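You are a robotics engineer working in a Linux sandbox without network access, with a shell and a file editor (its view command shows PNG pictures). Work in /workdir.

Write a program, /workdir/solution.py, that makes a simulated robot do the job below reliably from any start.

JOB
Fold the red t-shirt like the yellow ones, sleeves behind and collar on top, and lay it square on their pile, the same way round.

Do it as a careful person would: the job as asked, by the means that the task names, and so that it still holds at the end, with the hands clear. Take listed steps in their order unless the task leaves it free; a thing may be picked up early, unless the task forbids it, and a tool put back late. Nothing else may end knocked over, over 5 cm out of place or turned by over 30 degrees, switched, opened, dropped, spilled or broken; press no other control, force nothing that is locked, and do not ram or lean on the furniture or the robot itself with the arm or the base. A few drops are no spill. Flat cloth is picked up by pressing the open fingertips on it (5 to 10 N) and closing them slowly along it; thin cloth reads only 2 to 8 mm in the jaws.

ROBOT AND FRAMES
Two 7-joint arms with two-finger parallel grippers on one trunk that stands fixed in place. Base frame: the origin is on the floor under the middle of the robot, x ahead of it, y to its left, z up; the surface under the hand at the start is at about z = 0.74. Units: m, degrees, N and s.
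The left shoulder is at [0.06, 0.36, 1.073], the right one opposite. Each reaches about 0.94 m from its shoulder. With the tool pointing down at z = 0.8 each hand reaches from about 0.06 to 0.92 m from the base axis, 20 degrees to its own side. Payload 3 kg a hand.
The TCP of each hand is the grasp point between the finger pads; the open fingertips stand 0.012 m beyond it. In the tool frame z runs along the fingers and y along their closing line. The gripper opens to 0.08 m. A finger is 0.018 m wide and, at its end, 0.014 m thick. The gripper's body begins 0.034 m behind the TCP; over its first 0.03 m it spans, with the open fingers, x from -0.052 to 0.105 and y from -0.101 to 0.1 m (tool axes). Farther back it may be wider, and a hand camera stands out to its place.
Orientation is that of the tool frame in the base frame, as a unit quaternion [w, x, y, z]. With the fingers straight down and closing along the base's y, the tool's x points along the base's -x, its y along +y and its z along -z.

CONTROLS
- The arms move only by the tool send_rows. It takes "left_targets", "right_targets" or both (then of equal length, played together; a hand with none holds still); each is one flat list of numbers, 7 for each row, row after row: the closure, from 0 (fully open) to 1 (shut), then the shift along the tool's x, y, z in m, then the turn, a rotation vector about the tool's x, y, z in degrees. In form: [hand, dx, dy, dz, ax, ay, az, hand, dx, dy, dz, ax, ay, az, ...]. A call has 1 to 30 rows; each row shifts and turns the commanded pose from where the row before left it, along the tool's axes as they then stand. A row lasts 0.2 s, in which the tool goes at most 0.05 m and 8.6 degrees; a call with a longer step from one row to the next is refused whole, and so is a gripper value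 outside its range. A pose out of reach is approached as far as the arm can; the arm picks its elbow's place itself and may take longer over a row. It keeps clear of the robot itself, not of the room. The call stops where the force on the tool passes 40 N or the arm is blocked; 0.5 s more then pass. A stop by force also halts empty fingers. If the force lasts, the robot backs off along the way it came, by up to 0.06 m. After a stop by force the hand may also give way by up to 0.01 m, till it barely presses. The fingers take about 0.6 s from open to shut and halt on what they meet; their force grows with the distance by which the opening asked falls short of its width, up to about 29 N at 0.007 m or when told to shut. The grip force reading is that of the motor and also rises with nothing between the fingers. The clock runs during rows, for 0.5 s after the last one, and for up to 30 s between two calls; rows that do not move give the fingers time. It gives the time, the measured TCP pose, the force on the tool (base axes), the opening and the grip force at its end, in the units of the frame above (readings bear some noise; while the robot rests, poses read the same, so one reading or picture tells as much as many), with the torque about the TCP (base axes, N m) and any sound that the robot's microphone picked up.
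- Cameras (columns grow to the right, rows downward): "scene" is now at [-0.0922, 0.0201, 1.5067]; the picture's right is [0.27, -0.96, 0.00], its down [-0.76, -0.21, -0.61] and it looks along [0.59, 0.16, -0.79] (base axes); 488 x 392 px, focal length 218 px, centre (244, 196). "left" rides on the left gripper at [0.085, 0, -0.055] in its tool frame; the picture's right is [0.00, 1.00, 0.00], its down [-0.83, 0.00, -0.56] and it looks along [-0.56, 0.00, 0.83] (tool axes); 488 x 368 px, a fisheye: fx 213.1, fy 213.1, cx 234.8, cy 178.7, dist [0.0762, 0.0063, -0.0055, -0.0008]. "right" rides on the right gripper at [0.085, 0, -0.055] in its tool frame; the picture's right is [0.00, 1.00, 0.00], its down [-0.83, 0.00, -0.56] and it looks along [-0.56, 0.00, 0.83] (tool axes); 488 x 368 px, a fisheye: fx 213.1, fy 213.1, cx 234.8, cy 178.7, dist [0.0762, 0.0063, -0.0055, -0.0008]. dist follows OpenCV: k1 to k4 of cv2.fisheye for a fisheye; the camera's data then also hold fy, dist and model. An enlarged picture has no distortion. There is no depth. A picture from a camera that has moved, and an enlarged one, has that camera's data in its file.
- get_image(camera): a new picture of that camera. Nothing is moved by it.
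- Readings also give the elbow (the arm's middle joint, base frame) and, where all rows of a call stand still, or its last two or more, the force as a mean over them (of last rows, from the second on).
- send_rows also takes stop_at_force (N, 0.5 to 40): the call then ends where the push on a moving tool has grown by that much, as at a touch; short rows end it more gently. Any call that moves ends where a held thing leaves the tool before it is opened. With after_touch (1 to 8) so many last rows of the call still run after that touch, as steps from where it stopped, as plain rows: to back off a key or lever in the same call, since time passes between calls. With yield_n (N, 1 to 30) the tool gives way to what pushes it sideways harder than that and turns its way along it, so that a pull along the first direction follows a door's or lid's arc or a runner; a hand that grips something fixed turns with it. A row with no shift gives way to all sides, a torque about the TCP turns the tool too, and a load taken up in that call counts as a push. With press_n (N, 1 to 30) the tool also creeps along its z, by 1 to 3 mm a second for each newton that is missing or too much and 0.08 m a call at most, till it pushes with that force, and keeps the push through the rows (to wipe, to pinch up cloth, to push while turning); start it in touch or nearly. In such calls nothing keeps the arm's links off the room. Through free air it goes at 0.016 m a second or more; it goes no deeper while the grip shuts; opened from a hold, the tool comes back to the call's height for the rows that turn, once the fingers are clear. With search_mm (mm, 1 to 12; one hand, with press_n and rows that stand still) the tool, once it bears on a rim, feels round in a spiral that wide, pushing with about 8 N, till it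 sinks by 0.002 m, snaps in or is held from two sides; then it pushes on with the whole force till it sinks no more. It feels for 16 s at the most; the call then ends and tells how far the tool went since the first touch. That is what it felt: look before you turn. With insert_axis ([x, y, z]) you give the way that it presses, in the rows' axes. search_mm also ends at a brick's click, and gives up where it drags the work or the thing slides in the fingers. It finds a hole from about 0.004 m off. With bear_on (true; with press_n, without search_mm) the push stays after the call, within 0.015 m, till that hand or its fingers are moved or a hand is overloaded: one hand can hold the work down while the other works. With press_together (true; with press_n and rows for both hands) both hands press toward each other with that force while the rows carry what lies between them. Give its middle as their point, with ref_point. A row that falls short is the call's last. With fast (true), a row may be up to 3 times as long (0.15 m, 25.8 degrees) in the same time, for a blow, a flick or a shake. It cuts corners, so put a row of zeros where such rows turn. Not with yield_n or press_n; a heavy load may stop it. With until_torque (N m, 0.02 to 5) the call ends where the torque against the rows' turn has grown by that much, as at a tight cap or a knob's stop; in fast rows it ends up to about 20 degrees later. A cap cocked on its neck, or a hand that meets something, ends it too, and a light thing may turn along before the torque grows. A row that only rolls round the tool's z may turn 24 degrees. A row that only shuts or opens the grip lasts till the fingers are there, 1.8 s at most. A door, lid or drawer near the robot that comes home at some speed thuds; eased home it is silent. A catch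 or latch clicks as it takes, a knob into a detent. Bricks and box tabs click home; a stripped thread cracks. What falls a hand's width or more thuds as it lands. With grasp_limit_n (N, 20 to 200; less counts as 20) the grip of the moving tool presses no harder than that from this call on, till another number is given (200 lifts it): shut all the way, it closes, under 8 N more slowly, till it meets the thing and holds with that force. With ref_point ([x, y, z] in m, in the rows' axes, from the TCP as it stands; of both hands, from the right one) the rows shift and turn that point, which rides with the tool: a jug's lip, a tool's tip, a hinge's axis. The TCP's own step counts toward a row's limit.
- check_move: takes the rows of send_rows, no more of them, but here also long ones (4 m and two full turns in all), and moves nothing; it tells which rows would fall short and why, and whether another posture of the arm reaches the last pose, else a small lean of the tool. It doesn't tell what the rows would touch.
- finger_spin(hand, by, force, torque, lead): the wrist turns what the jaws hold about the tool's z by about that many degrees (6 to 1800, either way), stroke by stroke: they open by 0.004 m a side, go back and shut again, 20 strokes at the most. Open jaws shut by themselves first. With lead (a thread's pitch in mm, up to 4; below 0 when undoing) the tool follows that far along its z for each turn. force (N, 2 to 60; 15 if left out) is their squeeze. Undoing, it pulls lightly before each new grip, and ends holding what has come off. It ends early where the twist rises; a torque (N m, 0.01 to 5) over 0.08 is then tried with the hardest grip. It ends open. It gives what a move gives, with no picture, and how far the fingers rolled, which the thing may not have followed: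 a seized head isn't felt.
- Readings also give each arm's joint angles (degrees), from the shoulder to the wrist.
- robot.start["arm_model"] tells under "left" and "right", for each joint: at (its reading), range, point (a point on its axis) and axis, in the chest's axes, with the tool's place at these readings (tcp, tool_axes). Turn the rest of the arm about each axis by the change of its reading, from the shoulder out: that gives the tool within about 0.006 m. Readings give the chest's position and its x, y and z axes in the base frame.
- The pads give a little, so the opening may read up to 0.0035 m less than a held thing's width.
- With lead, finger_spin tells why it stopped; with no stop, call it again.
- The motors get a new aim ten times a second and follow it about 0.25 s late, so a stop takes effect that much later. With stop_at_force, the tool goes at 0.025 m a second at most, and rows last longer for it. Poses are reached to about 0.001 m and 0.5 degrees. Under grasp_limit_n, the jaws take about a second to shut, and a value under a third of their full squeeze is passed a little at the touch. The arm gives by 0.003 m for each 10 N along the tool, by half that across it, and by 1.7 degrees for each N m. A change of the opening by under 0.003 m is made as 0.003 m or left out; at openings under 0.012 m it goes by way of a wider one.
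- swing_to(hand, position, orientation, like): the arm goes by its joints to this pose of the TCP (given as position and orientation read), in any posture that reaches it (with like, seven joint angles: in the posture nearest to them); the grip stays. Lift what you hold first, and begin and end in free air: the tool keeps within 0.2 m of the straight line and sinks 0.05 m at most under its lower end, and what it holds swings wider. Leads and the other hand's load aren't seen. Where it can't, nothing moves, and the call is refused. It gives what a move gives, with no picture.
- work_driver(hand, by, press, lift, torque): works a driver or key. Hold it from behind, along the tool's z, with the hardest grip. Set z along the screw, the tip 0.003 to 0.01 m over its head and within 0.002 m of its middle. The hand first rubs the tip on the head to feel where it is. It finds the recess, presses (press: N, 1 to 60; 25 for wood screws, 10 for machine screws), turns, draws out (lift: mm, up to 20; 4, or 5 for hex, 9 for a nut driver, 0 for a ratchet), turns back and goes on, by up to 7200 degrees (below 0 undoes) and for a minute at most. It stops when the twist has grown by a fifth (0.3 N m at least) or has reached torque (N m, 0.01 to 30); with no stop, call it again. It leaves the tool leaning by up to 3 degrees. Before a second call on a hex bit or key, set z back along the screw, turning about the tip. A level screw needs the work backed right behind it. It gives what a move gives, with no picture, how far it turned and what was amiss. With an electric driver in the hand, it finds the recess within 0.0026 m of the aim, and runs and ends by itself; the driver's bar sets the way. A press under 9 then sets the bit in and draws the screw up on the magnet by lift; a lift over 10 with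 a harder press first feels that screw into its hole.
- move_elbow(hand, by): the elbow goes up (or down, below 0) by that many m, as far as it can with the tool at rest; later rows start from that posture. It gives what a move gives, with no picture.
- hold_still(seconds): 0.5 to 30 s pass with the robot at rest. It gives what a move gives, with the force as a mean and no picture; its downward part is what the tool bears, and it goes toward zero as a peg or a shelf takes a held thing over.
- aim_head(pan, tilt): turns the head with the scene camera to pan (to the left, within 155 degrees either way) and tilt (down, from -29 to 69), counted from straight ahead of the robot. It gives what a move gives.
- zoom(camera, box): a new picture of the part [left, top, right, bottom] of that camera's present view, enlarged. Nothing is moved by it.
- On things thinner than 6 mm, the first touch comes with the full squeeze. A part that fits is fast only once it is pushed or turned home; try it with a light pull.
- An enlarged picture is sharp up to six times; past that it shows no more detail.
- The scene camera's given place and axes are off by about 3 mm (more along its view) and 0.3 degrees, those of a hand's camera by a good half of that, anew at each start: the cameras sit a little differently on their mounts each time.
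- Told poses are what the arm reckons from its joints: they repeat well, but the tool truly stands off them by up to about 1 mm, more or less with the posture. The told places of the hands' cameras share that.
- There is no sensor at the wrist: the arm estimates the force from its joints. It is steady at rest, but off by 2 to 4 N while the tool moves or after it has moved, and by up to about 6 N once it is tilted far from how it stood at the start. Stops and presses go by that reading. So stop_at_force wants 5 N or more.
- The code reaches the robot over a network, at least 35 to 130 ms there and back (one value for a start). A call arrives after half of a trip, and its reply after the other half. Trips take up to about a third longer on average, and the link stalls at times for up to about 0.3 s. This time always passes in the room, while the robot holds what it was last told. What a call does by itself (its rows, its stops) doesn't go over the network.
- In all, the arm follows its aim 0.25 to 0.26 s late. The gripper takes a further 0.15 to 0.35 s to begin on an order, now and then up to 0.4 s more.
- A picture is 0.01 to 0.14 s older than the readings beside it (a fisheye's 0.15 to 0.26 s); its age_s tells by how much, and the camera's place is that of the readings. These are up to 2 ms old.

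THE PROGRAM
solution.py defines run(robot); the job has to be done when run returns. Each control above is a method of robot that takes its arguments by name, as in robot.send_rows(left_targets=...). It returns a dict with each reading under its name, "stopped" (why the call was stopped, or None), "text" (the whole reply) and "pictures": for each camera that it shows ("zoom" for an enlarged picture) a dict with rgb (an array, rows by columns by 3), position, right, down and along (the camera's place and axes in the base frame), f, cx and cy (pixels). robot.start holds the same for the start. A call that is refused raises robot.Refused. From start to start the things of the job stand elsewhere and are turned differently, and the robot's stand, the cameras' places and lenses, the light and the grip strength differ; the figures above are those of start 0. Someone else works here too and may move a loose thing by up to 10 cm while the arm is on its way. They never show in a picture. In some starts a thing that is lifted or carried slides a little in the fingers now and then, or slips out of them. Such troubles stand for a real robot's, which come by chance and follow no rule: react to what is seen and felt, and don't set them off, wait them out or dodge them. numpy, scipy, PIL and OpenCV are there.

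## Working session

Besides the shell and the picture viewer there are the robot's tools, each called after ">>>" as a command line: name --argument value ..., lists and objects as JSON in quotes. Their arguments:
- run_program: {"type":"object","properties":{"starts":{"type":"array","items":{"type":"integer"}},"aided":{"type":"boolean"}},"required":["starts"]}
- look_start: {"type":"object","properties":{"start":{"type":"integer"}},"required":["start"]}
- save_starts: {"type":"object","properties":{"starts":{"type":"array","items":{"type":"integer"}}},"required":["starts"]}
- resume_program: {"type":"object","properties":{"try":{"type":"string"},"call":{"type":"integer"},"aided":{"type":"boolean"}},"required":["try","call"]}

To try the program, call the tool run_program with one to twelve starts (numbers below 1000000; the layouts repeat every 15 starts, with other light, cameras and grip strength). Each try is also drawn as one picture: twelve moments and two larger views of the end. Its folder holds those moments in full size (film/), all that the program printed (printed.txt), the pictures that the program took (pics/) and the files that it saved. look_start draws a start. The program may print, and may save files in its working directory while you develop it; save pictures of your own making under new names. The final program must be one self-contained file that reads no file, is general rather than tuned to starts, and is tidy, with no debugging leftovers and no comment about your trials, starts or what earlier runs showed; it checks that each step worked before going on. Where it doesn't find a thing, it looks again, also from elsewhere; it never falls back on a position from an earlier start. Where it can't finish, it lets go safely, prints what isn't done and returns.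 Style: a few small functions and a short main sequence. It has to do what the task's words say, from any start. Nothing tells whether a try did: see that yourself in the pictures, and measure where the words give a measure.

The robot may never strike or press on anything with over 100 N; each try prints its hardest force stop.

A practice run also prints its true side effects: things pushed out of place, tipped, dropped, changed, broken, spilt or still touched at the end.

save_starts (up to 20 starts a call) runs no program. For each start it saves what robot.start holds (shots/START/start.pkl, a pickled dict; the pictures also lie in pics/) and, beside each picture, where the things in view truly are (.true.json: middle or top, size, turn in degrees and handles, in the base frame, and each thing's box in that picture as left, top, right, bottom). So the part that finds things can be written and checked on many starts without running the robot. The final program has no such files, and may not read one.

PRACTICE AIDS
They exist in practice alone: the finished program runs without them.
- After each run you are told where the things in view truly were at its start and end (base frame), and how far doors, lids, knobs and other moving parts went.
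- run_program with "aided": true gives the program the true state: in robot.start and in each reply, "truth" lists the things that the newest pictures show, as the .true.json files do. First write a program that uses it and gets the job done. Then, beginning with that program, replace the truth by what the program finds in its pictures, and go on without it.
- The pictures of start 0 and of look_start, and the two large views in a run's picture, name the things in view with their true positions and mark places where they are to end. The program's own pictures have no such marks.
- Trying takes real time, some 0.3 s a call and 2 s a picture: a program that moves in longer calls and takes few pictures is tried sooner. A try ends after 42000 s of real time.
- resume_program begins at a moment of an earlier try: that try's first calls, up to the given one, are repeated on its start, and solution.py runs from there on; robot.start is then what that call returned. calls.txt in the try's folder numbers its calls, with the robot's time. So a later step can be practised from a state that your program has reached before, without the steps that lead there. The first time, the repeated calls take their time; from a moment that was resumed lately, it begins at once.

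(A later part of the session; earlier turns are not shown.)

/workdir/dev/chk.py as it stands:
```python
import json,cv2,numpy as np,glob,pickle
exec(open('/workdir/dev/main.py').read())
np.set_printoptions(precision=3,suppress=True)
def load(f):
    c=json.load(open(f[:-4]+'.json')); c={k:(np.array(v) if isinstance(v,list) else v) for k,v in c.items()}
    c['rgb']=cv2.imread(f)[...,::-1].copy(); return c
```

>>> run_program --starts '[2010,2011,2013,2014,2016,2017,2018,2019,2020,2021,2022,2024]'

```text
start 2010: the program ran to its end; ended at 133 s after 76 calls; force stops 0; side effects: none; picture: runs/037_start2010/film.png
truly, at the start (base frame, m): small red t-shirt middle [0.537, 0.089, 0.742], its own corners (two of the hem, then the upper outer ends) [[0.328, -0.105, 0.742], [0.287, 0.225, 0.742], [0.62, 0.354, 0.743], [0.682, -0.147, 0.743]], the middle of its top edge [0.738, 0.114, 0.742], 100% lying open; folded yellow t-shirt middle [0.556, -0.37, 0.771], turned -105.0 degrees; folded yellow t-shirt middle [0.566, -0.37, 0.75], turned -107.0 degrees
truly, at the end (base frame, m): small red t-shirt middle [0.545, -0.367, 0.794], its own corners (two of the hem, then the upper outer ends) [[0.637, -0.364, 0.791], [0.619, -0.414, 0.791], [0.59, -0.335, 0.798], [0.572, -0.418, 0.791]], the middle of its top edge [0.657, -0.399, 0.783], 28% lying open; folded yellow t-shirt middle [0.556, -0.37, 0.771], turned -105.0 degrees; folded yellow t-shirt middle [0.566, -0.37, 0.75], turned -107.0 degrees
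truly, parts that move: small spray bottle trigger turns from 0 (shut) to 20 (open) degrees: -0 at the start, -0 to -0 on the way, -0 at the end

start 2011: the program ran to its end; ended at 132 s after 75 calls; force stops 0; side effects: none; picture: runs/037_start2011/film.png
truly, at the start (base frame, m): small red t-shirt middle [0.494, 0.025, 0.742], its own corners (two of the hem, then the upper outer ends) [[0.241, -0.106, 0.742], [0.289, 0.223, 0.742], [0.644, 0.258, 0.743], [0.571, -0.241, 0.743]], the middle of its top edge [0.695, -0.004, 0.742], 100% lying open; folded yellow t-shirt middle [0.403, -0.41, 0.771], turned -74.0 degrees; folded yellow t-shirt middle [0.413, -0.398, 0.75], turned -77.0 degrees
truly, at the end (base frame, m): small red t-shirt middle [0.392, -0.416, 0.794], its own corners (two of the hem, then the upper outer ends) [[0.468, -0.368, 0.791], [0.467, -0.412, 0.787], [0.408, -0.346, 0.8], [0.408, -0.402, 0.786]], the middle of its top edge [0.507, -0.386, 0.783], 28% lying open; folded yellow t-shirt middle [0.403, -0.41, 0.771], turned -74.0 degrees; folded yellow t-shirt middle [0.413, -0.398, 0.75], turned -77.0 degrees

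start 2013: the program ran to its end; ended at 138 s after 76 calls; force stops 0; side effects: none; picture: runs/037_start2013/film.png
truly, at the start (base frame, m): small red t-shirt middle [0.502, 0.029, 0.742], its own corners (two of the hem, then the upper outer ends) [[0.297, -0.17, 0.742], [0.249, 0.16, 0.742], [0.579, 0.296, 0.743], [0.653, -0.204, 0.743]], the middle of its top edge [0.703, 0.059, 0.742], 100% lying open; folded yellow t-shirt middle [0.522, -0.341, 0.771], turned -80.0 degrees; folded yellow t-shirt middle [0.532, -0.329, 0.75], turned -82.0 degrees; small spray bottle trigger middle [0.915, -0.581, 0.92], turned to -0.0 degrees (shut 0.0, open 20.0)
truly, at the end (base frame, m): small red t-shirt middle [0.515, -0.345, 0.794], its own corners (two of the hem, then the upper outer ends) [[0.601, -0.3, 0.794], [0.612, -0.36, 0.791], [0.523, -0.277, 0.802], [0.55, -0.352, 0.786]], the middle of its top edge [0.623, -0.335, 0.786], 27% lying open; folded yellow t-shirt middle [0.522, -0.341, 0.771], turned -80.0 degrees; folded yellow t-shirt middle [0.532, -0.329, 0.75], turned -82.0 degrees
truly, parts that move: small spray bottle trigger turns from 0 (shut) to 20 (open) degrees: -0 at the start, -0 to -0 on the way, -0 at the end

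start 2014: the program ran to its end; ended at 140 s after 76 calls; force stops 0; side effects: none; picture: runs/037_start2014/film.png
truly, at the start (base frame, m): small red t-shirt middle [0.522, 0.0, 0.742], its own corners (two of the hem, then the upper outer ends) [[0.264, -0.121, 0.742], [0.325, 0.206, 0.742], [0.681, 0.227, 0.743], [0.589, -0.269, 0.743]], the middle of its top edge [0.721, -0.037, 0.742], 100% lying open; folded yellow t-shirt middle [0.432, -0.544, 0.771], turned -83.0 degrees; folded yellow t-shirt middle [0.443, -0.534, 0.75], turned -86.0 degrees
truly, at the end (base frame, m): small red t-shirt middle [0.422, -0.544, 0.793], its own corners (two of the hem, then the upper outer ends) [[0.511, -0.494, 0.792], [0.499, -0.567, 0.793], [0.44, -0.484, 0.797], [0.472, -0.559, 0.786]], the middle of its top edge [0.534, -0.53, 0.783], 28% lying open; folded yellow t-shirt middle [0.432, -0.544, 0.771], turned -83.0 degrees; folded yellow t-shirt middle [0.443, -0.534, 0.75], turned -86.0 degrees

start 2016: the program ran to its end; ended at 141 s after 75 calls; force stops 0; side effects: none; picture: runs/037_start2016/film.png
truly, at the start (base frame, m): small red t-shirt middle [0.565, 0.046, 0.742], its own corners (two of the hem, then the upper outer ends) [[0.357, -0.149, 0.742], [0.314, 0.182, 0.742], [0.647, 0.311, 0.743], [0.711, -0.19, 0.743]], the middle of its top edge [0.766, 0.072, 0.742], 100% lying open; folded yellow t-shirt middle [0.403, -0.434, 0.771], turned -78.0 degrees; folded yellow t-shirt middle [0.413, -0.422, 0.75], turned -80.0 degrees
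truly, at the end (base frame, m): small red t-shirt middle [0.398, -0.44, 0.794], its own corners (two of the hem, then the upper outer ends) [[0.489, -0.394, 0.795], [0.487, -0.442, 0.793], [0.405, -0.371, 0.796], [0.427, -0.472, 0.791]], the middle of its top edge [0.505, -0.422, 0.786], 26% lying open; folded yellow t-shirt middle [0.403, -0.434, 0.771], turned -78.0 degrees; folded yellow t-shirt middle [0.413, -0.422, 0.75], turned -80.0 degrees; small spray bottle trigger middle [0.915, -0.631, 0.92], turned to -0.0 degrees (shut 0.0, open 20.0)
truly, parts that move: small spray bottle trigger turns from 0 (shut) to 20 (open) degrees: -0 at the start, -0 to -0 on the way, -0 at the end

start 2017: the program ran to its end; ended at 142 s after 76 calls; force stops 0; side effects: none; picture: runs/037_start2017/film.png
truly, at the start (base frame, m): small red t-shirt middle [0.547, -0.022, 0.742], its own corners (two of the hem, then the upper outer ends) [[0.4, -0.267, 0.742], [0.268, 0.038, 0.742], [0.552, 0.255, 0.743], [0.752, -0.208, 0.743]], the middle of its top edge [0.733, 0.058, 0.742], 100% lying open; folded yellow t-shirt middle [0.44, -0.491, 0.771], turned -66.0 degrees; folded yellow t-shirt middle [0.447, -0.485, 0.75], turned -68.0 degrees
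truly, at the end (base frame, m): small red t-shirt middle [0.431, -0.501, 0.794], its own corners (two of the hem, then the upper outer ends) [[0.504, -0.441, 0.791], [0.525, -0.499, 0.795], [0.44, -0.449, 0.796], [0.467, -0.532, 0.795]], the middle of its top edge [0.534, -0.461, 0.783], 27% lying open; folded yellow t-shirt middle [0.44, -0.491, 0.771], turned -66.0 degrees; folded yellow t-shirt middle [0.447, -0.485, 0.75], turned -68.0 degrees

start 2018: the program ran to its end; ended at 139 s after 75 calls; force stops 0; side effects: none; picture: runs/037_start2018/film.png
truly, at the start (base frame, m): small red t-shirt middle [0.505, 0.008, 0.742], its own corners (two of the hem, then the upper outer ends) [[0.294, -0.184, 0.742], [0.256, 0.147, 0.742], [0.591, 0.272, 0.743], [0.648, -0.23, 0.743]], the middle of its top edge [0.707, 0.031, 0.742], 100% lying open; folded yellow t-shirt middle [0.409, -0.464, 0.771], turned -65.0 degrees; folded yellow t-shirt middle [0.416, -0.459, 0.75], turned -67.0 degrees
truly, at the end (base frame, m): small red t-shirt middle [0.399, -0.474, 0.794], its own corners (two of the hem, then the upper outer ends) [[0.468, -0.405, 0.792], [0.476, -0.454, 0.794], [0.4, -0.406, 0.795], [0.411, -0.461, 0.787]], the middle of its top edge [0.504, -0.428, 0.783], 28% lying open; folded yellow t-shirt middle [0.409, -0.464, 0.771], turned -65.0 degrees; folded yellow t-shirt middle [0.416, -0.459, 0.75], turned -67.0 degrees

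start 2019: the program ran to its end; ended at 138 s after 75 calls; force stops 0; side effects: none; picture: runs/037_start2019/film.png
truly, at the start (base frame, m): small red t-shirt middle [0.536, -0.095, 0.742], its own corners (two of the hem, then the upper outer ends) [[0.307, -0.265, 0.742], [0.302, 0.068, 0.742], [0.647, 0.159, 0.743], [0.654, -0.346, 0.743]], the middle of its top edge [0.739, -0.092, 0.742], 100% lying open; folded yellow t-shirt middle [0.455, -0.49, 0.771], turned -66.0 degrees; folded yellow t-shirt middle [0.462, -0.483, 0.75], turned -68.0 degrees
truly, at the end (base frame, m): small red t-shirt middle [0.449, -0.494, 0.794], its own corners (two of the hem, then the upper outer ends) [[0.519, -0.422, 0.794], [0.531, -0.468, 0.787], [0.437, -0.432, 0.801], [0.491, -0.461, 0.786]], the middle of its top edge [0.549, -0.448, 0.783], 27% lying open; folded yellow t-shirt middle [0.455, -0.49, 0.771], turned -66.0 degrees; folded yellow t-shirt middle [0.462, -0.483, 0.75], turned -68.0 degrees

start 2020: the program ran to its end; ended at 135 s after 76 calls; force stops 0; side effects: none; picture: runs/037_start2020/film.png
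truly, at the start (base frame, m): small red t-shirt middle [0.539, -0.004, 0.742], its own corners (two of the hem, then the upper outer ends) [[0.301, -0.16, 0.742], [0.315, 0.172, 0.742], [0.665, 0.243, 0.743], [0.643, -0.261, 0.743]], the middle of its top edge [0.742, -0.013, 0.742], 100% lying open; folded yellow t-shirt middle [0.395, -0.374, 0.771], turned -108.0 degrees; folded yellow t-shirt middle [0.404, -0.372, 0.75], turned -111.0 degrees
truly, at the end (base frame, m): small red t-shirt middle [0.384, -0.365, 0.793], its own corners (two of the hem, then the upper outer ends) [[0.479, -0.357, 0.791], [0.446, -0.428, 0.793], [0.432, -0.331, 0.797], [0.397, -0.415, 0.791]], the middle of its top edge [0.491, -0.398, 0.783], 28% lying open; folded yellow t-shirt middle [0.395, -0.374, 0.771], turned -108.0 degrees; folded yellow t-shirt middle [0.404, -0.372, 0.75], turned -111.0 degrees
truly, parts that move: small spray bottle trigger turns from 0 (shut) to 20 (open) degrees: -0 at the start, -0 to -0 on the way, -0 at the end

start 2021: the program ran to its end; ended at 143 s after 76 calls; force stops 0; side effects: none; picture: runs/037_start2021/film.png
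truly, at the start (base frame, m): small red t-shirt middle [0.506, 0.029, 0.742], its own corners (two of the hem, then the upper outer ends) [[0.253, -0.102, 0.742], [0.301, 0.228, 0.742], [0.656, 0.262, 0.743], [0.583, -0.237, 0.743]], the middle of its top edge [0.707, 0.0, 0.742], 100% lying open; folded yellow t-shirt middle [0.439, -0.442, 0.771], turned -121.0 degrees; folded yellow t-shirt middle [0.448, -0.44, 0.75], turned -124.0 degrees
truly, at the end (base frame, m): small red t-shirt middle [0.432, -0.441, 0.794], its own corners (two of the hem, then the upper outer ends) [[0.52, -0.469, 0.791], [0.486, -0.505, 0.79], [0.485, -0.423, 0.796], [0.435, -0.487, 0.791]], the middle of its top edge [0.526, -0.506, 0.783], 27% lying open; folded yellow t-shirt middle [0.439, -0.442, 0.771], turned -121.0 degrees; folded yellow t-shirt middle [0.448, -0.44, 0.75], turned -124.0 degrees; small spray bottle trigger middle [0.915, -0.631, 0.92], turned to -0.0 degrees (shut 0.0, open 20.0)
truly, parts that move: small spray bottle trigger turns from 0 (shut) to 20 (open) degrees: -0 at the start, -0 to -0 on the way, -0 at the end

start 2022: the program ran to its end; ended at 144 s after 82 calls; force stops 0; side effects: none; picture: runs/037_start2022/film.png
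truly, at the start (base frame, m): small red t-shirt middle [0.599, 0.054, 0.742], its own corners (two of the hem, then the upper outer ends) [[0.374, -0.12, 0.742], [0.362, 0.213, 0.742], [0.705, 0.311, 0.743], [0.722, -0.194, 0.743]], the middle of its top edge [0.802, 0.062, 0.742], 100% lying open; folded yellow t-shirt middle [0.431, -0.437, 0.771], turned -79.0 degrees; folded yellow t-shirt middle [0.442, -0.425, 0.75], turned -81.0 degrees
truly, at the end (base frame, m): small red t-shirt middle [0.418, -0.439, 0.794], its own corners (two of the hem, then the upper outer ends) [[0.503, -0.395, 0.789], [0.505, -0.46, 0.797], [0.446, -0.392, 0.796], [0.46, -0.467, 0.794]], the middle of its top edge [0.527, -0.412, 0.783], 27% lying open; folded yellow t-shirt middle [0.431, -0.437, 0.771], turned -79.0 degrees; folded yellow t-shirt middle [0.442, -0.425, 0.75], turned -81.0 degrees

start 2024: the program ran to its end; ended at 129 s after 76 calls; force stops 0; side effects: none; picture: runs/037_start2024/film.png
truly, at the start (base frame, m): small red t-shirt middle [0.52, 0.033, 0.742], its own corners (two of the hem, then the upper outer ends) [[0.283, -0.126, 0.742], [0.294, 0.206, 0.742], [0.643, 0.281, 0.743], [0.627, -0.223, 0.743]], the middle of its top edge [0.723, 0.026, 0.742], 100% lying open; folded yellow t-shirt middle [0.564, -0.439, 0.771], turned -111.0 degrees; folded yellow t-shirt middle [0.574, -0.436, 0.75], turned -114.0 degrees
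truly, at the end (base frame, m): small red t-shirt middle [0.555, -0.438, 0.794], its own corners (two of the hem, then the upper outer ends) [[0.64, -0.433, 0.79], [0.618, -0.491, 0.79], [0.61, -0.422, 0.804], [0.582, -0.485, 0.792]], the middle of its top edge [0.663, -0.476, 0.783], 28% lying open; folded yellow t-shirt middle [0.564, -0.439, 0.771], turned -111.0 degrees; folded yellow t-shirt middle [0.574, -0.436, 0.75], turned -114.0 degrees
truly, parts that move: small spray bottle trigger turns from 0 (shut) to 20 (open) degrees: -0 at the start, -0 to -0 on the way, -0 at the end
```

```bash
cd /workdir && cmp solution.py dev/main.py && python3 dev/ends2.py 037
```

```text
2010 edges fold/collar/right/left [2 2 2 6] size [230. 193.] yaw 1.6 | printed: 
2011 edges fold/collar/right/left [-4 -2 -2 -3] size [231. 188.] yaw -0.7 | printed: 
2013 edges fold/collar/right/left [-1 -7 -3 -4] size [224. 187.] yaw -2.1 | printed: 
2014 edges fold/collar/right/left [ 3 -1 -1  5] size [224. 194.] yaw 1.1 | printed: 
2016 edges fold/collar/right/left [ 7  4 -3 -6] size [226. 186.] yaw -1.7 | printed: 
2017 edges fold/collar/right/left [-2 -4 -9 -7] size [228. 190.] yaw 1.4 | printed: 
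2018 edges fold/collar/right/left [-9 -5 -7 -4] size [233. 192.] yaw 0.2 | printed: 
2019 edges fold/collar/right/left [ 5  2 -4  0] size [226. 194.] yaw 2.8 | printed: 
2020 edges fold/collar/right/left [-2 -5  5  8] size [226. 192.] yaw 0.9 | printed: 
2021 edges fold/collar/right/left [ 5  5  2 -1] size [229. 186.] yaw -2.0 | printed: 
2022 edges fold/collar/right/left [-4 -2 -9  5] size [231. 203.] yaw 4.4 | printed: 
2024 edges fold/collar/right/left [-3 -1  0  4] size [231. 193.] yaw 0.9 | printed: 
```

View /tmp/s.png

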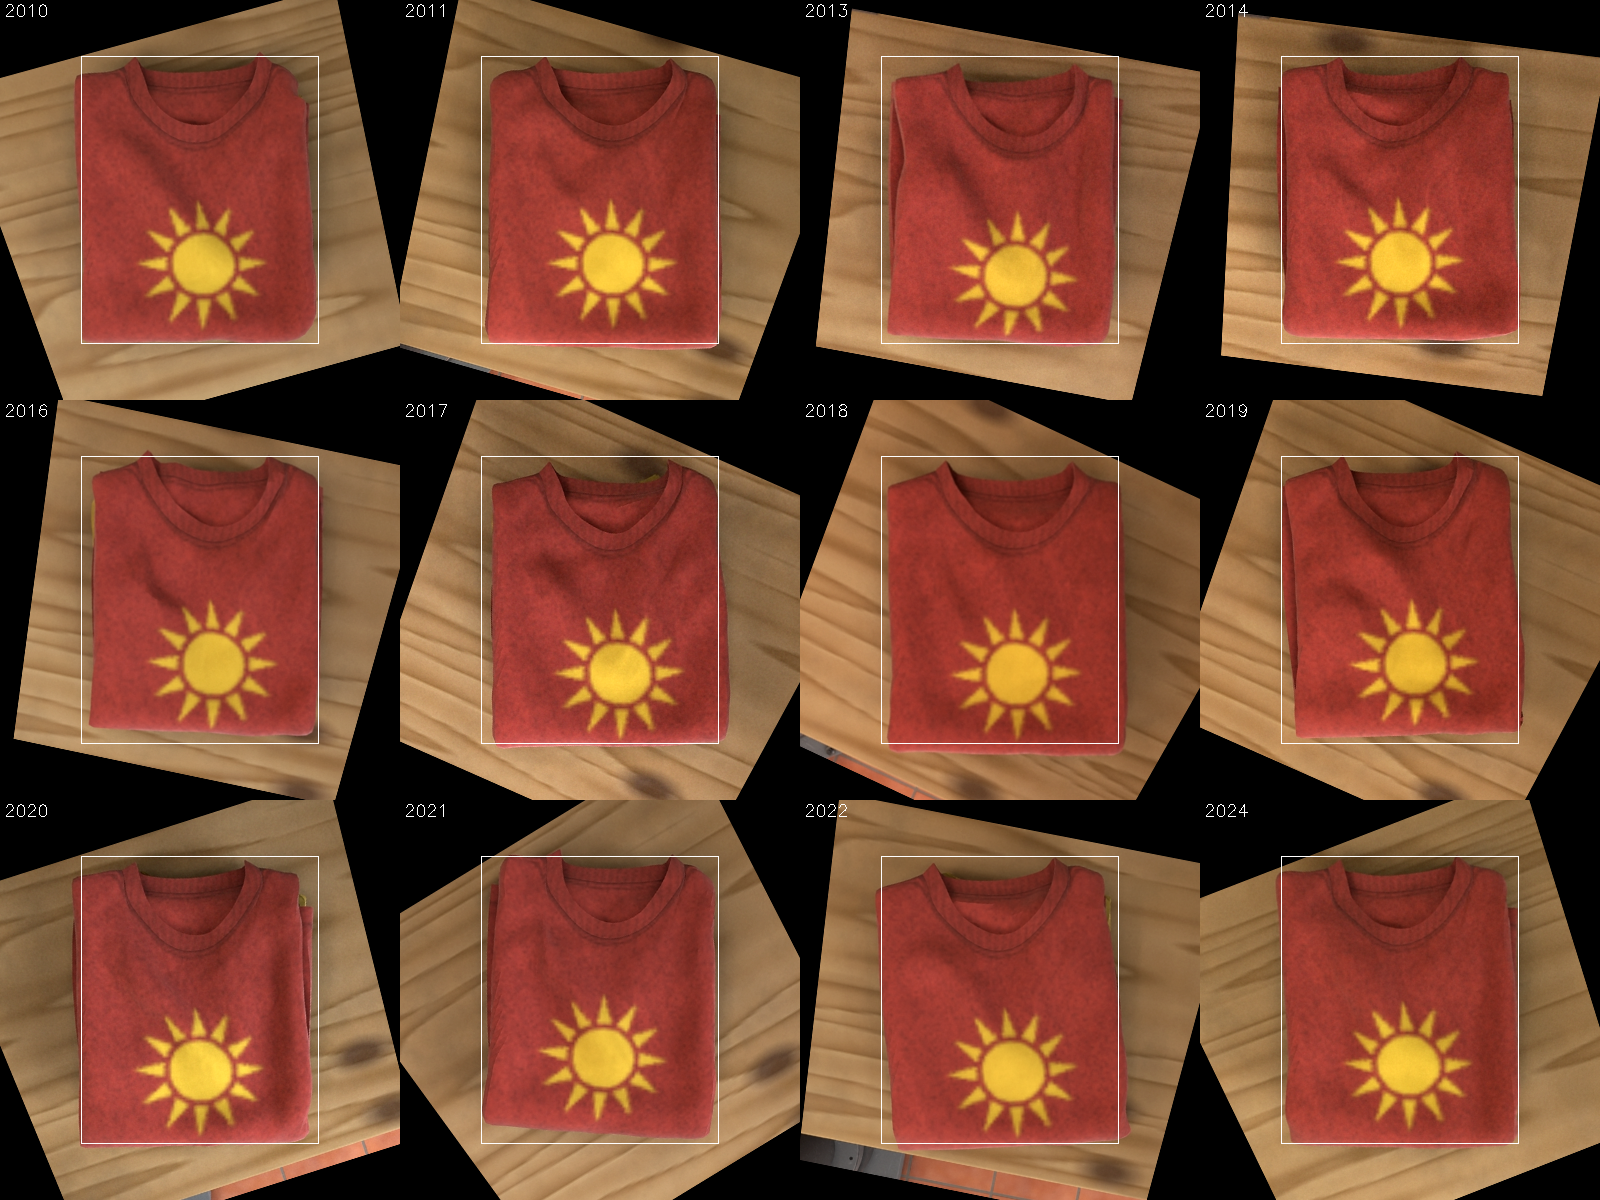

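>>> run_program --starts '[3002,3005,3013,15003,48007,96008,150009,240010,420011,555006,777012,990001]'

```text
start 3002: the program ran to its end; ended at 130 s after 76 calls; force stops 0; side effects: none; picture: runs/038_start3002/film.png
truly, at the start (base frame, m): small red t-shirt middle [0.553, -0.068, 0.742], its own corners (two of the hem, then the upper outer ends) [[0.325, -0.238, 0.742], [0.319, 0.095, 0.742], [0.664, 0.186, 0.743], [0.672, -0.318, 0.743]], the middle of its top edge [0.756, -0.064, 0.742], 100% lying open; folded yellow t-shirt middle [0.497, -0.513, 0.771], turned -85.0 degrees; folded yellow t-shirt middle [0.509, -0.505, 0.75], turned -87.0 degrees
truly, at the end (base frame, m): small red t-shirt middle [0.484, -0.514, 0.794], its own corners (two of the hem, then the upper outer ends) [[0.564, -0.479, 0.791], [0.574, -0.54, 0.794], [0.495, -0.451, 0.796], [0.532, -0.502, 0.787]], the middle of its top edge [0.596, -0.506, 0.783], 27% lying open; folded yellow t-shirt middle [0.497, -0.513, 0.771], turned -85.0 degrees; folded yellow t-shirt middle [0.509, -0.505, 0.75], turned -87.0 degrees

start 3005: the program ran to its end; ended at 136 s after 76 calls; force stops 0; side effects: none; picture: runs/038_start3005/film.png
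truly, at the start (base frame, m): small red t-shirt middle [0.526, -0.022, 0.742], its own corners (two of the hem, then the upper outer ends) [[0.31, -0.209, 0.742], [0.281, 0.123, 0.742], [0.618, 0.239, 0.743], [0.663, -0.263, 0.743]], the middle of its top edge [0.728, -0.004, 0.742], 100% lying open; folded yellow t-shirt middle [0.569, -0.475, 0.771], turned -80.0 degrees; folded yellow t-shirt middle [0.58, -0.463, 0.75], turned -83.0 degrees
truly, at the end (base frame, m): small red t-shirt middle [0.558, -0.481, 0.794], its own corners (two of the hem, then the upper outer ends) [[0.641, -0.437, 0.791], [0.652, -0.488, 0.791], [0.569, -0.416, 0.796], [0.607, -0.494, 0.789]], the middle of its top edge [0.668, -0.467, 0.783], 27% lying open; folded yellow t-shirt middle [0.569, -0.475, 0.771], turned -80.0 degrees; folded yellow t-shirt middle [0.58, -0.463, 0.75], turned -83.0 degrees; small spray bottle trigger middle [0.915, -0.631, 0.92], turned to -0.0 degrees (shut 0.0, open 20.0)
truly, parts that move: small spray bottle trigger turns from 0 (shut) to 20 (open) degrees: -0 at the start, -0 to -0 on the way, -0 at the end

start 3013: the program ran to its end; ended at 132 s after 75 calls; force stops 0; side effects: none; picture: runs/038_start3013/film.png
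truly, at the start (base frame, m): small red t-shirt middle [0.479, -0.087, 0.742], its own corners (two of the hem, then the upper outer ends) [[0.24, -0.242, 0.742], [0.256, 0.09, 0.742], [0.606, 0.159, 0.743], [0.582, -0.345, 0.743]], the middle of its top edge [0.682, -0.097, 0.742], 100% lying open; folded yellow t-shirt middle [0.463, -0.485, 0.771], turned -78.0 degrees; folded yellow t-shirt middle [0.473, -0.473, 0.75], turned -80.0 degrees
truly, at the end (base frame, m): small red t-shirt middle [0.453, -0.491, 0.795], its own corners (two of the hem, then the upper outer ends) [[0.536, -0.452, 0.79], [0.536, -0.49, 0.788], [0.468, -0.426, 0.802], [0.429, -0.452, 0.797]], the middle of its top edge [0.566, -0.472, 0.783], 27% lying open; folded yellow t-shirt middle [0.463, -0.485, 0.771], turned -78.0 degrees; folded yellow t-shirt middle [0.473, -0.473, 0.75], turned -80.0 degrees

start 15003: the program ran to its end; ended at 137 s after 75 calls; force stops 0; side effects: none; picture: runs/038_start15003/film.png
truly, at the start (base frame, m): small red t-shirt middle [0.502, 0.029, 0.742], its own corners (two of the hem, then the upper outer ends) [[0.297, -0.17, 0.742], [0.249, 0.16, 0.742], [0.579, 0.295, 0.743], [0.653, -0.204, 0.743]], the middle of its top edge [0.703, 0.059, 0.742], 100% lying open; folded yellow t-shirt middle [0.521, -0.341, 0.771], turned -80.0 degrees; folded yellow t-shirt middle [0.532, -0.329, 0.75], turned -82.0 degrees
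truly, at the end (base frame, m): small red t-shirt middle [0.517, -0.345, 0.794], its own corners (two of the hem, then the upper outer ends) [[0.59, -0.306, 0.795], [0.602, -0.357, 0.791], [0.56, -0.305, 0.804], [0.568, -0.353, 0.789]], the middle of its top edge [0.631, -0.333, 0.783], 28% lying open; folded yellow t-shirt middle [0.521, -0.341, 0.771], turned -80.0 degrees; folded yellow t-shirt middle [0.532, -0.329, 0.75], turned -82.0 degrees
truly, parts that move: small spray bottle trigger turns from 0 (shut) to 20 (open) degrees: -0 at the start, -0 to -0 on the way, -0 at the end

start 48007: the program ran to its end; ended at 132 s after 76 calls; force stops 0; side effects: none; picture: runs/038_start48007/film.png
truly, at the start (base frame, m): small red t-shirt middle [0.547, -0.022, 0.742], its own corners (two of the hem, then the upper outer ends) [[0.4, -0.267, 0.742], [0.268, 0.038, 0.742], [0.552, 0.255, 0.743], [0.752, -0.208, 0.743]], the middle of its top edge [0.733, 0.058, 0.742], 100% lying open; folded yellow t-shirt middle [0.44, -0.491, 0.771], turned -66.0 degrees; folded yellow t-shirt middle [0.447, -0.485, 0.75], turned -68.0 degrees
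truly, at the end (base frame, m): small red t-shirt middle [0.431, -0.496, 0.794], its own corners (two of the hem, then the upper outer ends) [[0.503, -0.441, 0.789], [0.513, -0.489, 0.793], [0.438, -0.431, 0.799], [0.469, -0.491, 0.786]], the middle of its top edge [0.537, -0.452, 0.783], 27% lying open; folded yellow t-shirt middle [0.44, -0.491, 0.771], turned -66.0 degrees; folded yellow t-shirt middle [0.447, -0.485, 0.75], turned -68.0 degrees

start 96008: the program ran to its end; ended at 132 s after 75 calls; force stops 0; side effects: none; picture: runs/038_start96008/film.png
truly, at the start (base frame, m): small red t-shirt middle [0.505, 0.008, 0.742], its own corners (two of the hem, then the upper outer ends) [[0.294, -0.184, 0.742], [0.256, 0.147, 0.742], [0.591, 0.272, 0.743], [0.648, -0.23, 0.743]], the middle of its top edge [0.707, 0.031, 0.742], 100% lying open; folded yellow t-shirt middle [0.409, -0.464, 0.771], turned -65.0 degrees; folded yellow t-shirt middle [0.416, -0.459, 0.75], turned -67.0 degrees
truly, at the end (base frame, m): small red t-shirt middle [0.403, -0.477, 0.793], its own corners (two of the hem, then the upper outer ends) [[0.482, -0.41, 0.791], [0.493, -0.464, 0.79], [0.399, -0.409, 0.796], [0.437, -0.501, 0.79]], the middle of its top edge [0.508, -0.437, 0.783], 27% lying open; folded yellow t-shirt middle [0.409, -0.464, 0.771], turned -65.0 degrees; folded yellow t-shirt middle [0.416, -0.459, 0.75], turned -67.0 degrees
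truly, parts that move: small spray bottle trigger turns from 0 (shut) to 20 (open) degrees: -0 at the start, -0 to -0 on the way, -0 at the end

start 150009: the program ran to its end; ended at 136 s after 75 calls; force stops 0; side effects: none; picture: runs/038_start150009/film.png
truly, at the start (base frame, m): small red t-shirt middle [0.536, -0.095, 0.742], its own corners (two of the hem, then the upper outer ends) [[0.307, -0.265, 0.742], [0.302, 0.068, 0.742], [0.647, 0.159, 0.743], [0.654, -0.346, 0.743]], the middle of its top edge [0.739, -0.092, 0.742], 100% lying open; folded yellow t-shirt middle [0.455, -0.49, 0.771], turned -66.0 degrees; folded yellow t-shirt middle [0.462, -0.483, 0.75], turned -68.0 degrees
truly, at the end (base frame, m): small red t-shirt middle [0.443, -0.496, 0.794], its own corners (two of the hem, then the upper outer ends) [[0.514, -0.43, 0.795], [0.522, -0.48, 0.789], [0.442, -0.425, 0.796], [0.449, -0.468, 0.787]], the middle of its top edge [0.549, -0.447, 0.783], 27% lying open; folded yellow t-shirt middle [0.455, -0.49, 0.771], turned -66.0 degrees; folded yellow t-shirt middle [0.462, -0.483, 0.75], turned -68.0 degrees

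start 240010: the program ran to its end; ended at 135 s after 76 calls; force stops 0; side effects: none; picture: runs/038_start240010/film.png
truly, at the start (base frame, m): small red t-shirt middle [0.539, -0.004, 0.742], its own corners (two of the hem, then the upper outer ends) [[0.301, -0.16, 0.742], [0.315, 0.172, 0.742], [0.665, 0.243, 0.743], [0.643, -0.261, 0.743]], the middle of its top edge [0.742, -0.013, 0.742], 100% lying open; folded yellow t-shirt middle [0.395, -0.374, 0.771], turned -108.0 degrees; folded yellow t-shirt middle [0.404, -0.372, 0.75], turned -111.0 degrees
truly, at the end (base frame, m): small red t-shirt middle [0.387, -0.372, 0.794], its own corners (two of the hem, then the upper outer ends) [[0.483, -0.375, 0.791], [0.445, -0.412, 0.788], [0.442, -0.345, 0.796], [0.402, -0.42, 0.796]], the middle of its top edge [0.492, -0.415, 0.783], 27% lying open; folded yellow t-shirt middle [0.395, -0.374, 0.771], turned -108.0 degrees; folded yellow t-shirt middle [0.404, -0.372, 0.75], turned -111.0 degrees
truly, parts that move: small spray bottle trigger turns from 0 (shut) to 20 (open) degrees: -0 at the start, -0 to -0 on the way, -0 at the end

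start 420011: the program ran to its end; ended at 137 s after 76 calls; force stops 0; side effects: none; picture: runs/038_start420011/film.png
truly, at the start (base frame, m): small red t-shirt middle [0.506, 0.029, 0.742], its own corners (two of the hem, then the upper outer ends) [[0.253, -0.102, 0.742], [0.301, 0.228, 0.742], [0.656, 0.262, 0.743], [0.583, -0.237, 0.743]], the middle of its top edge [0.707, 0.0, 0.742], 100% lying open; folded yellow t-shirt middle [0.439, -0.442, 0.771], turned -121.0 degrees; folded yellow t-shirt middle [0.448, -0.44, 0.75], turned -124.0 degrees
truly, at the end (base frame, m): small red t-shirt middle [0.426, -0.431, 0.793], its own corners (two of the hem, then the upper outer ends) [[0.523, -0.447, 0.791], [0.475, -0.517, 0.793], [0.479, -0.384, 0.795], [0.429, -0.476, 0.791]], the middle of its top edge [0.523, -0.493, 0.783], 28% lying open; folded yellow t-shirt middle [0.439, -0.442, 0.771], turned -121.0 degrees; folded yellow t-shirt middle [0.448, -0.44, 0.75], turned -124.0 degrees
truly, parts that move: small spray bottle trigger turns from 0 (shut) to 20 (open) degrees: -0 at the start, -0 to -0 on the way, -0 at the end

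start 555006: the program ran to its end; ended at 137 s after 75 calls; force stops 0; side effects: none; picture: runs/038_start555006/film.png
truly, at the start (base frame, m): small red t-shirt middle [0.565, 0.046, 0.742], its own corners (two of the hem, then the upper outer ends) [[0.357, -0.149, 0.742], [0.314, 0.181, 0.742], [0.647, 0.311, 0.743], [0.711, -0.19, 0.743]], the middle of its top edge [0.766, 0.072, 0.742], 100% lying open; folded yellow t-shirt middle [0.402, -0.435, 0.771], turned -78.0 degrees; folded yellow t-shirt middle [0.413, -0.422, 0.75], turned -80.0 degrees
truly, at the end (base frame, m): small red t-shirt middle [0.389, -0.44, 0.794], its own corners (two of the hem, then the upper outer ends) [[0.475, -0.399, 0.791], [0.48, -0.447, 0.793], [0.416, -0.387, 0.797], [0.428, -0.483, 0.792]], the middle of its top edge [0.503, -0.427, 0.783], 26% lying open; folded yellow t-shirt middle [0.402, -0.435, 0.771], turned -78.0 degrees; folded yellow t-shirt middle [0.413, -0.422, 0.75], turned -80.0 degrees; small spray bottle trigger middle [0.915, -0.631, 0.92], turned to -0.0 degrees (shut 0.0, open 20.0)
truly, parts that move: small spray bottle trigger turns from 0 (shut) to 20 (open) degrees: -0 at the start, -0 to -0 on the way, -0 at the end

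start 777012: the program ran to its end; ended at 136 s after 82 calls; force stops 0; side effects: none; picture: runs/038_start777012/film.png
truly, at the start (base frame, m): small red t-shirt middle [0.599, 0.054, 0.742], its own corners (two of the hem, then the upper outer ends) [[0.374, -0.12, 0.742], [0.362, 0.213, 0.742], [0.705, 0.311, 0.743], [0.722, -0.194, 0.743]], the middle of its top edge [0.802, 0.062, 0.742], 100% lying open; folded yellow t-shirt middle [0.431, -0.437, 0.771], turned -79.0 degrees; folded yellow t-shirt middle [0.442, -0.425, 0.75], turned -81.0 degrees
truly, at the end (base frame, m): small red t-shirt middle [0.415, -0.446, 0.794], its own corners (two of the hem, then the upper outer ends) [[0.497, -0.393, 0.792], [0.497, -0.444, 0.79], [0.43, -0.38, 0.795], [0.454, -0.418, 0.787]], the middle of its top edge [0.53, -0.424, 0.783], 27% lying open; folded yellow t-shirt middle [0.431, -0.437, 0.771], turned -79.0 degrees; folded yellow t-shirt middle [0.442, -0.425, 0.75], turned -81.0 degrees

start 990001: the program ran to its end; ended at 144 s after 75 calls; force stops 0; side effects: none; picture: runs/038_start990001/film.png
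truly, at the start (base frame, m): small red t-shirt middle [0.494, 0.025, 0.742], its own corners (two of the hem, then the upper outer ends) [[0.241, -0.106, 0.742], [0.289, 0.223, 0.742], [0.644, 0.258, 0.743], [0.571, -0.241, 0.743]], the middle of its top edge [0.695, -0.004, 0.742], 100% lying open; folded yellow t-shirt middle [0.403, -0.41, 0.771], turned -74.0 degrees; folded yellow t-shirt middle [0.413, -0.398, 0.75], turned -77.0 degrees
truly, at the end (base frame, m): small red t-shirt middle [0.39, -0.415, 0.793], its own corners (two of the hem, then the upper outer ends) [[0.469, -0.356, 0.791], [0.475, -0.425, 0.79], [0.399, -0.346, 0.795], [0.427, -0.447, 0.79]], the middle of its top edge [0.504, -0.39, 0.783], 29% lying open; folded yellow t-shirt middle [0.403, -0.41, 0.771], turned -74.0 degrees; folded yellow t-shirt middle [0.413, -0.398, 0.75], turned -77.0 degrees; small spray bottle trigger middle [0.915, -0.631, 0.92], turned to -0.0 degrees (shut 0.0, open 20.0)
truly, parts that move: small spray bottle trigger turns from 0 (shut) to 20 (open) degrees: -0 at the start, -0 to -0 on the way, -0 at the end
```

```bash
cd /workdir && cmp solution.py dev/main.py && cmp solution.py runs/038_start3002/solution.py && cmp solution.py runs/037_start2010/solution.py && python3 dev/ends2.py 038; echo ---; grep -nE "open\(|truth|import |print\(|np\.(save|load)|imwrite" solution.py; python3 -m pyflakes solution.py 2>&1 | head
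```

```text
150009 edges fold/collar/right/left [-3  0  1 -2] size [231. 186.] yaw 0.3 | printed: 
15003 edges fold/collar/right/left [ 2  5 -3 -3] size [232. 189.] yaw -2.3 | printed: 
240010 edges fold/collar/right/left [1 3 0 1] size [231. 191.] yaw -2.9 | printed: 
3002 edges fold/collar/right/left [-2 -5 -3  5] size [226. 197.] yaw 2.7 | printed: 
3005 edges fold/collar/right/left [-2 -3 -5 -2] size [227. 192.] yaw 1.1 | printed: 
3013 edges fold/collar/right/left [ 3 -2 -4 -8] size [223. 186.] yaw -0.7 | printed: 
420011 edges fold/collar/right/left [-5 -6  0  7] size [228. 196.] yaw 0.8 | printed: 
48007 edges fold/collar/right/left [-1 -3 -1 -1] size [227. 188.] yaw -0.3 | printed: 
555006 edges fold/collar/right/left [-1 -2 -1 -6] size [228. 184.] yaw 0.0 | printed: 
777012 edges fold/collar/right/left [-10  -7 -11  -1] size [232. 199.] yaw 2.2 | printed: 
96008 edges fold/collar/right/left [ -4   2 -13  -4] size [235. 199.] yaw -4.4 | printed: 
990001 edges fold/collar/right/left [-8 -4 -7  2] size [233. 197.] yaw -1.4 | printed: 
---
7:from collections import namedtuple
8:from contextlib import suppress
10:import cv2
11:import numpy as np
12:from scipy.spatial.transform import Rotation
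650:        print("Not done:", reason)
python3.13: No module named pyflakes
```

View /tmp/s.png

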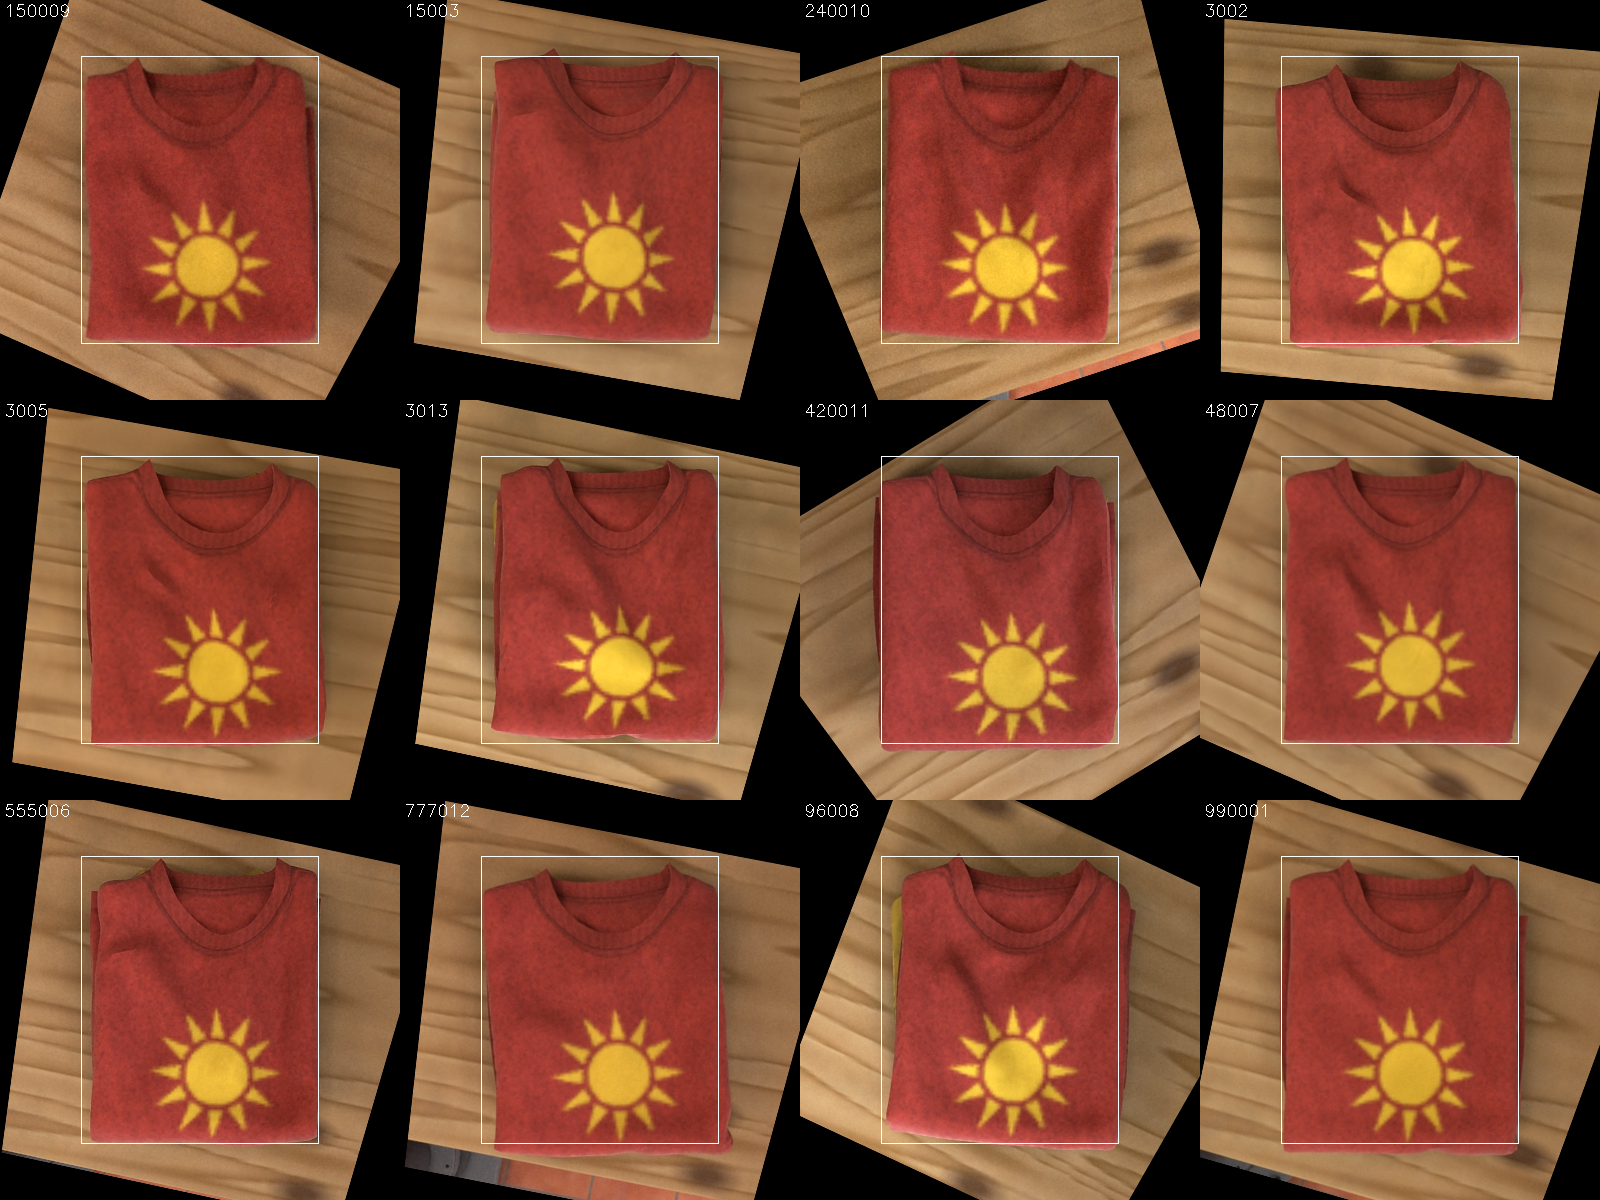

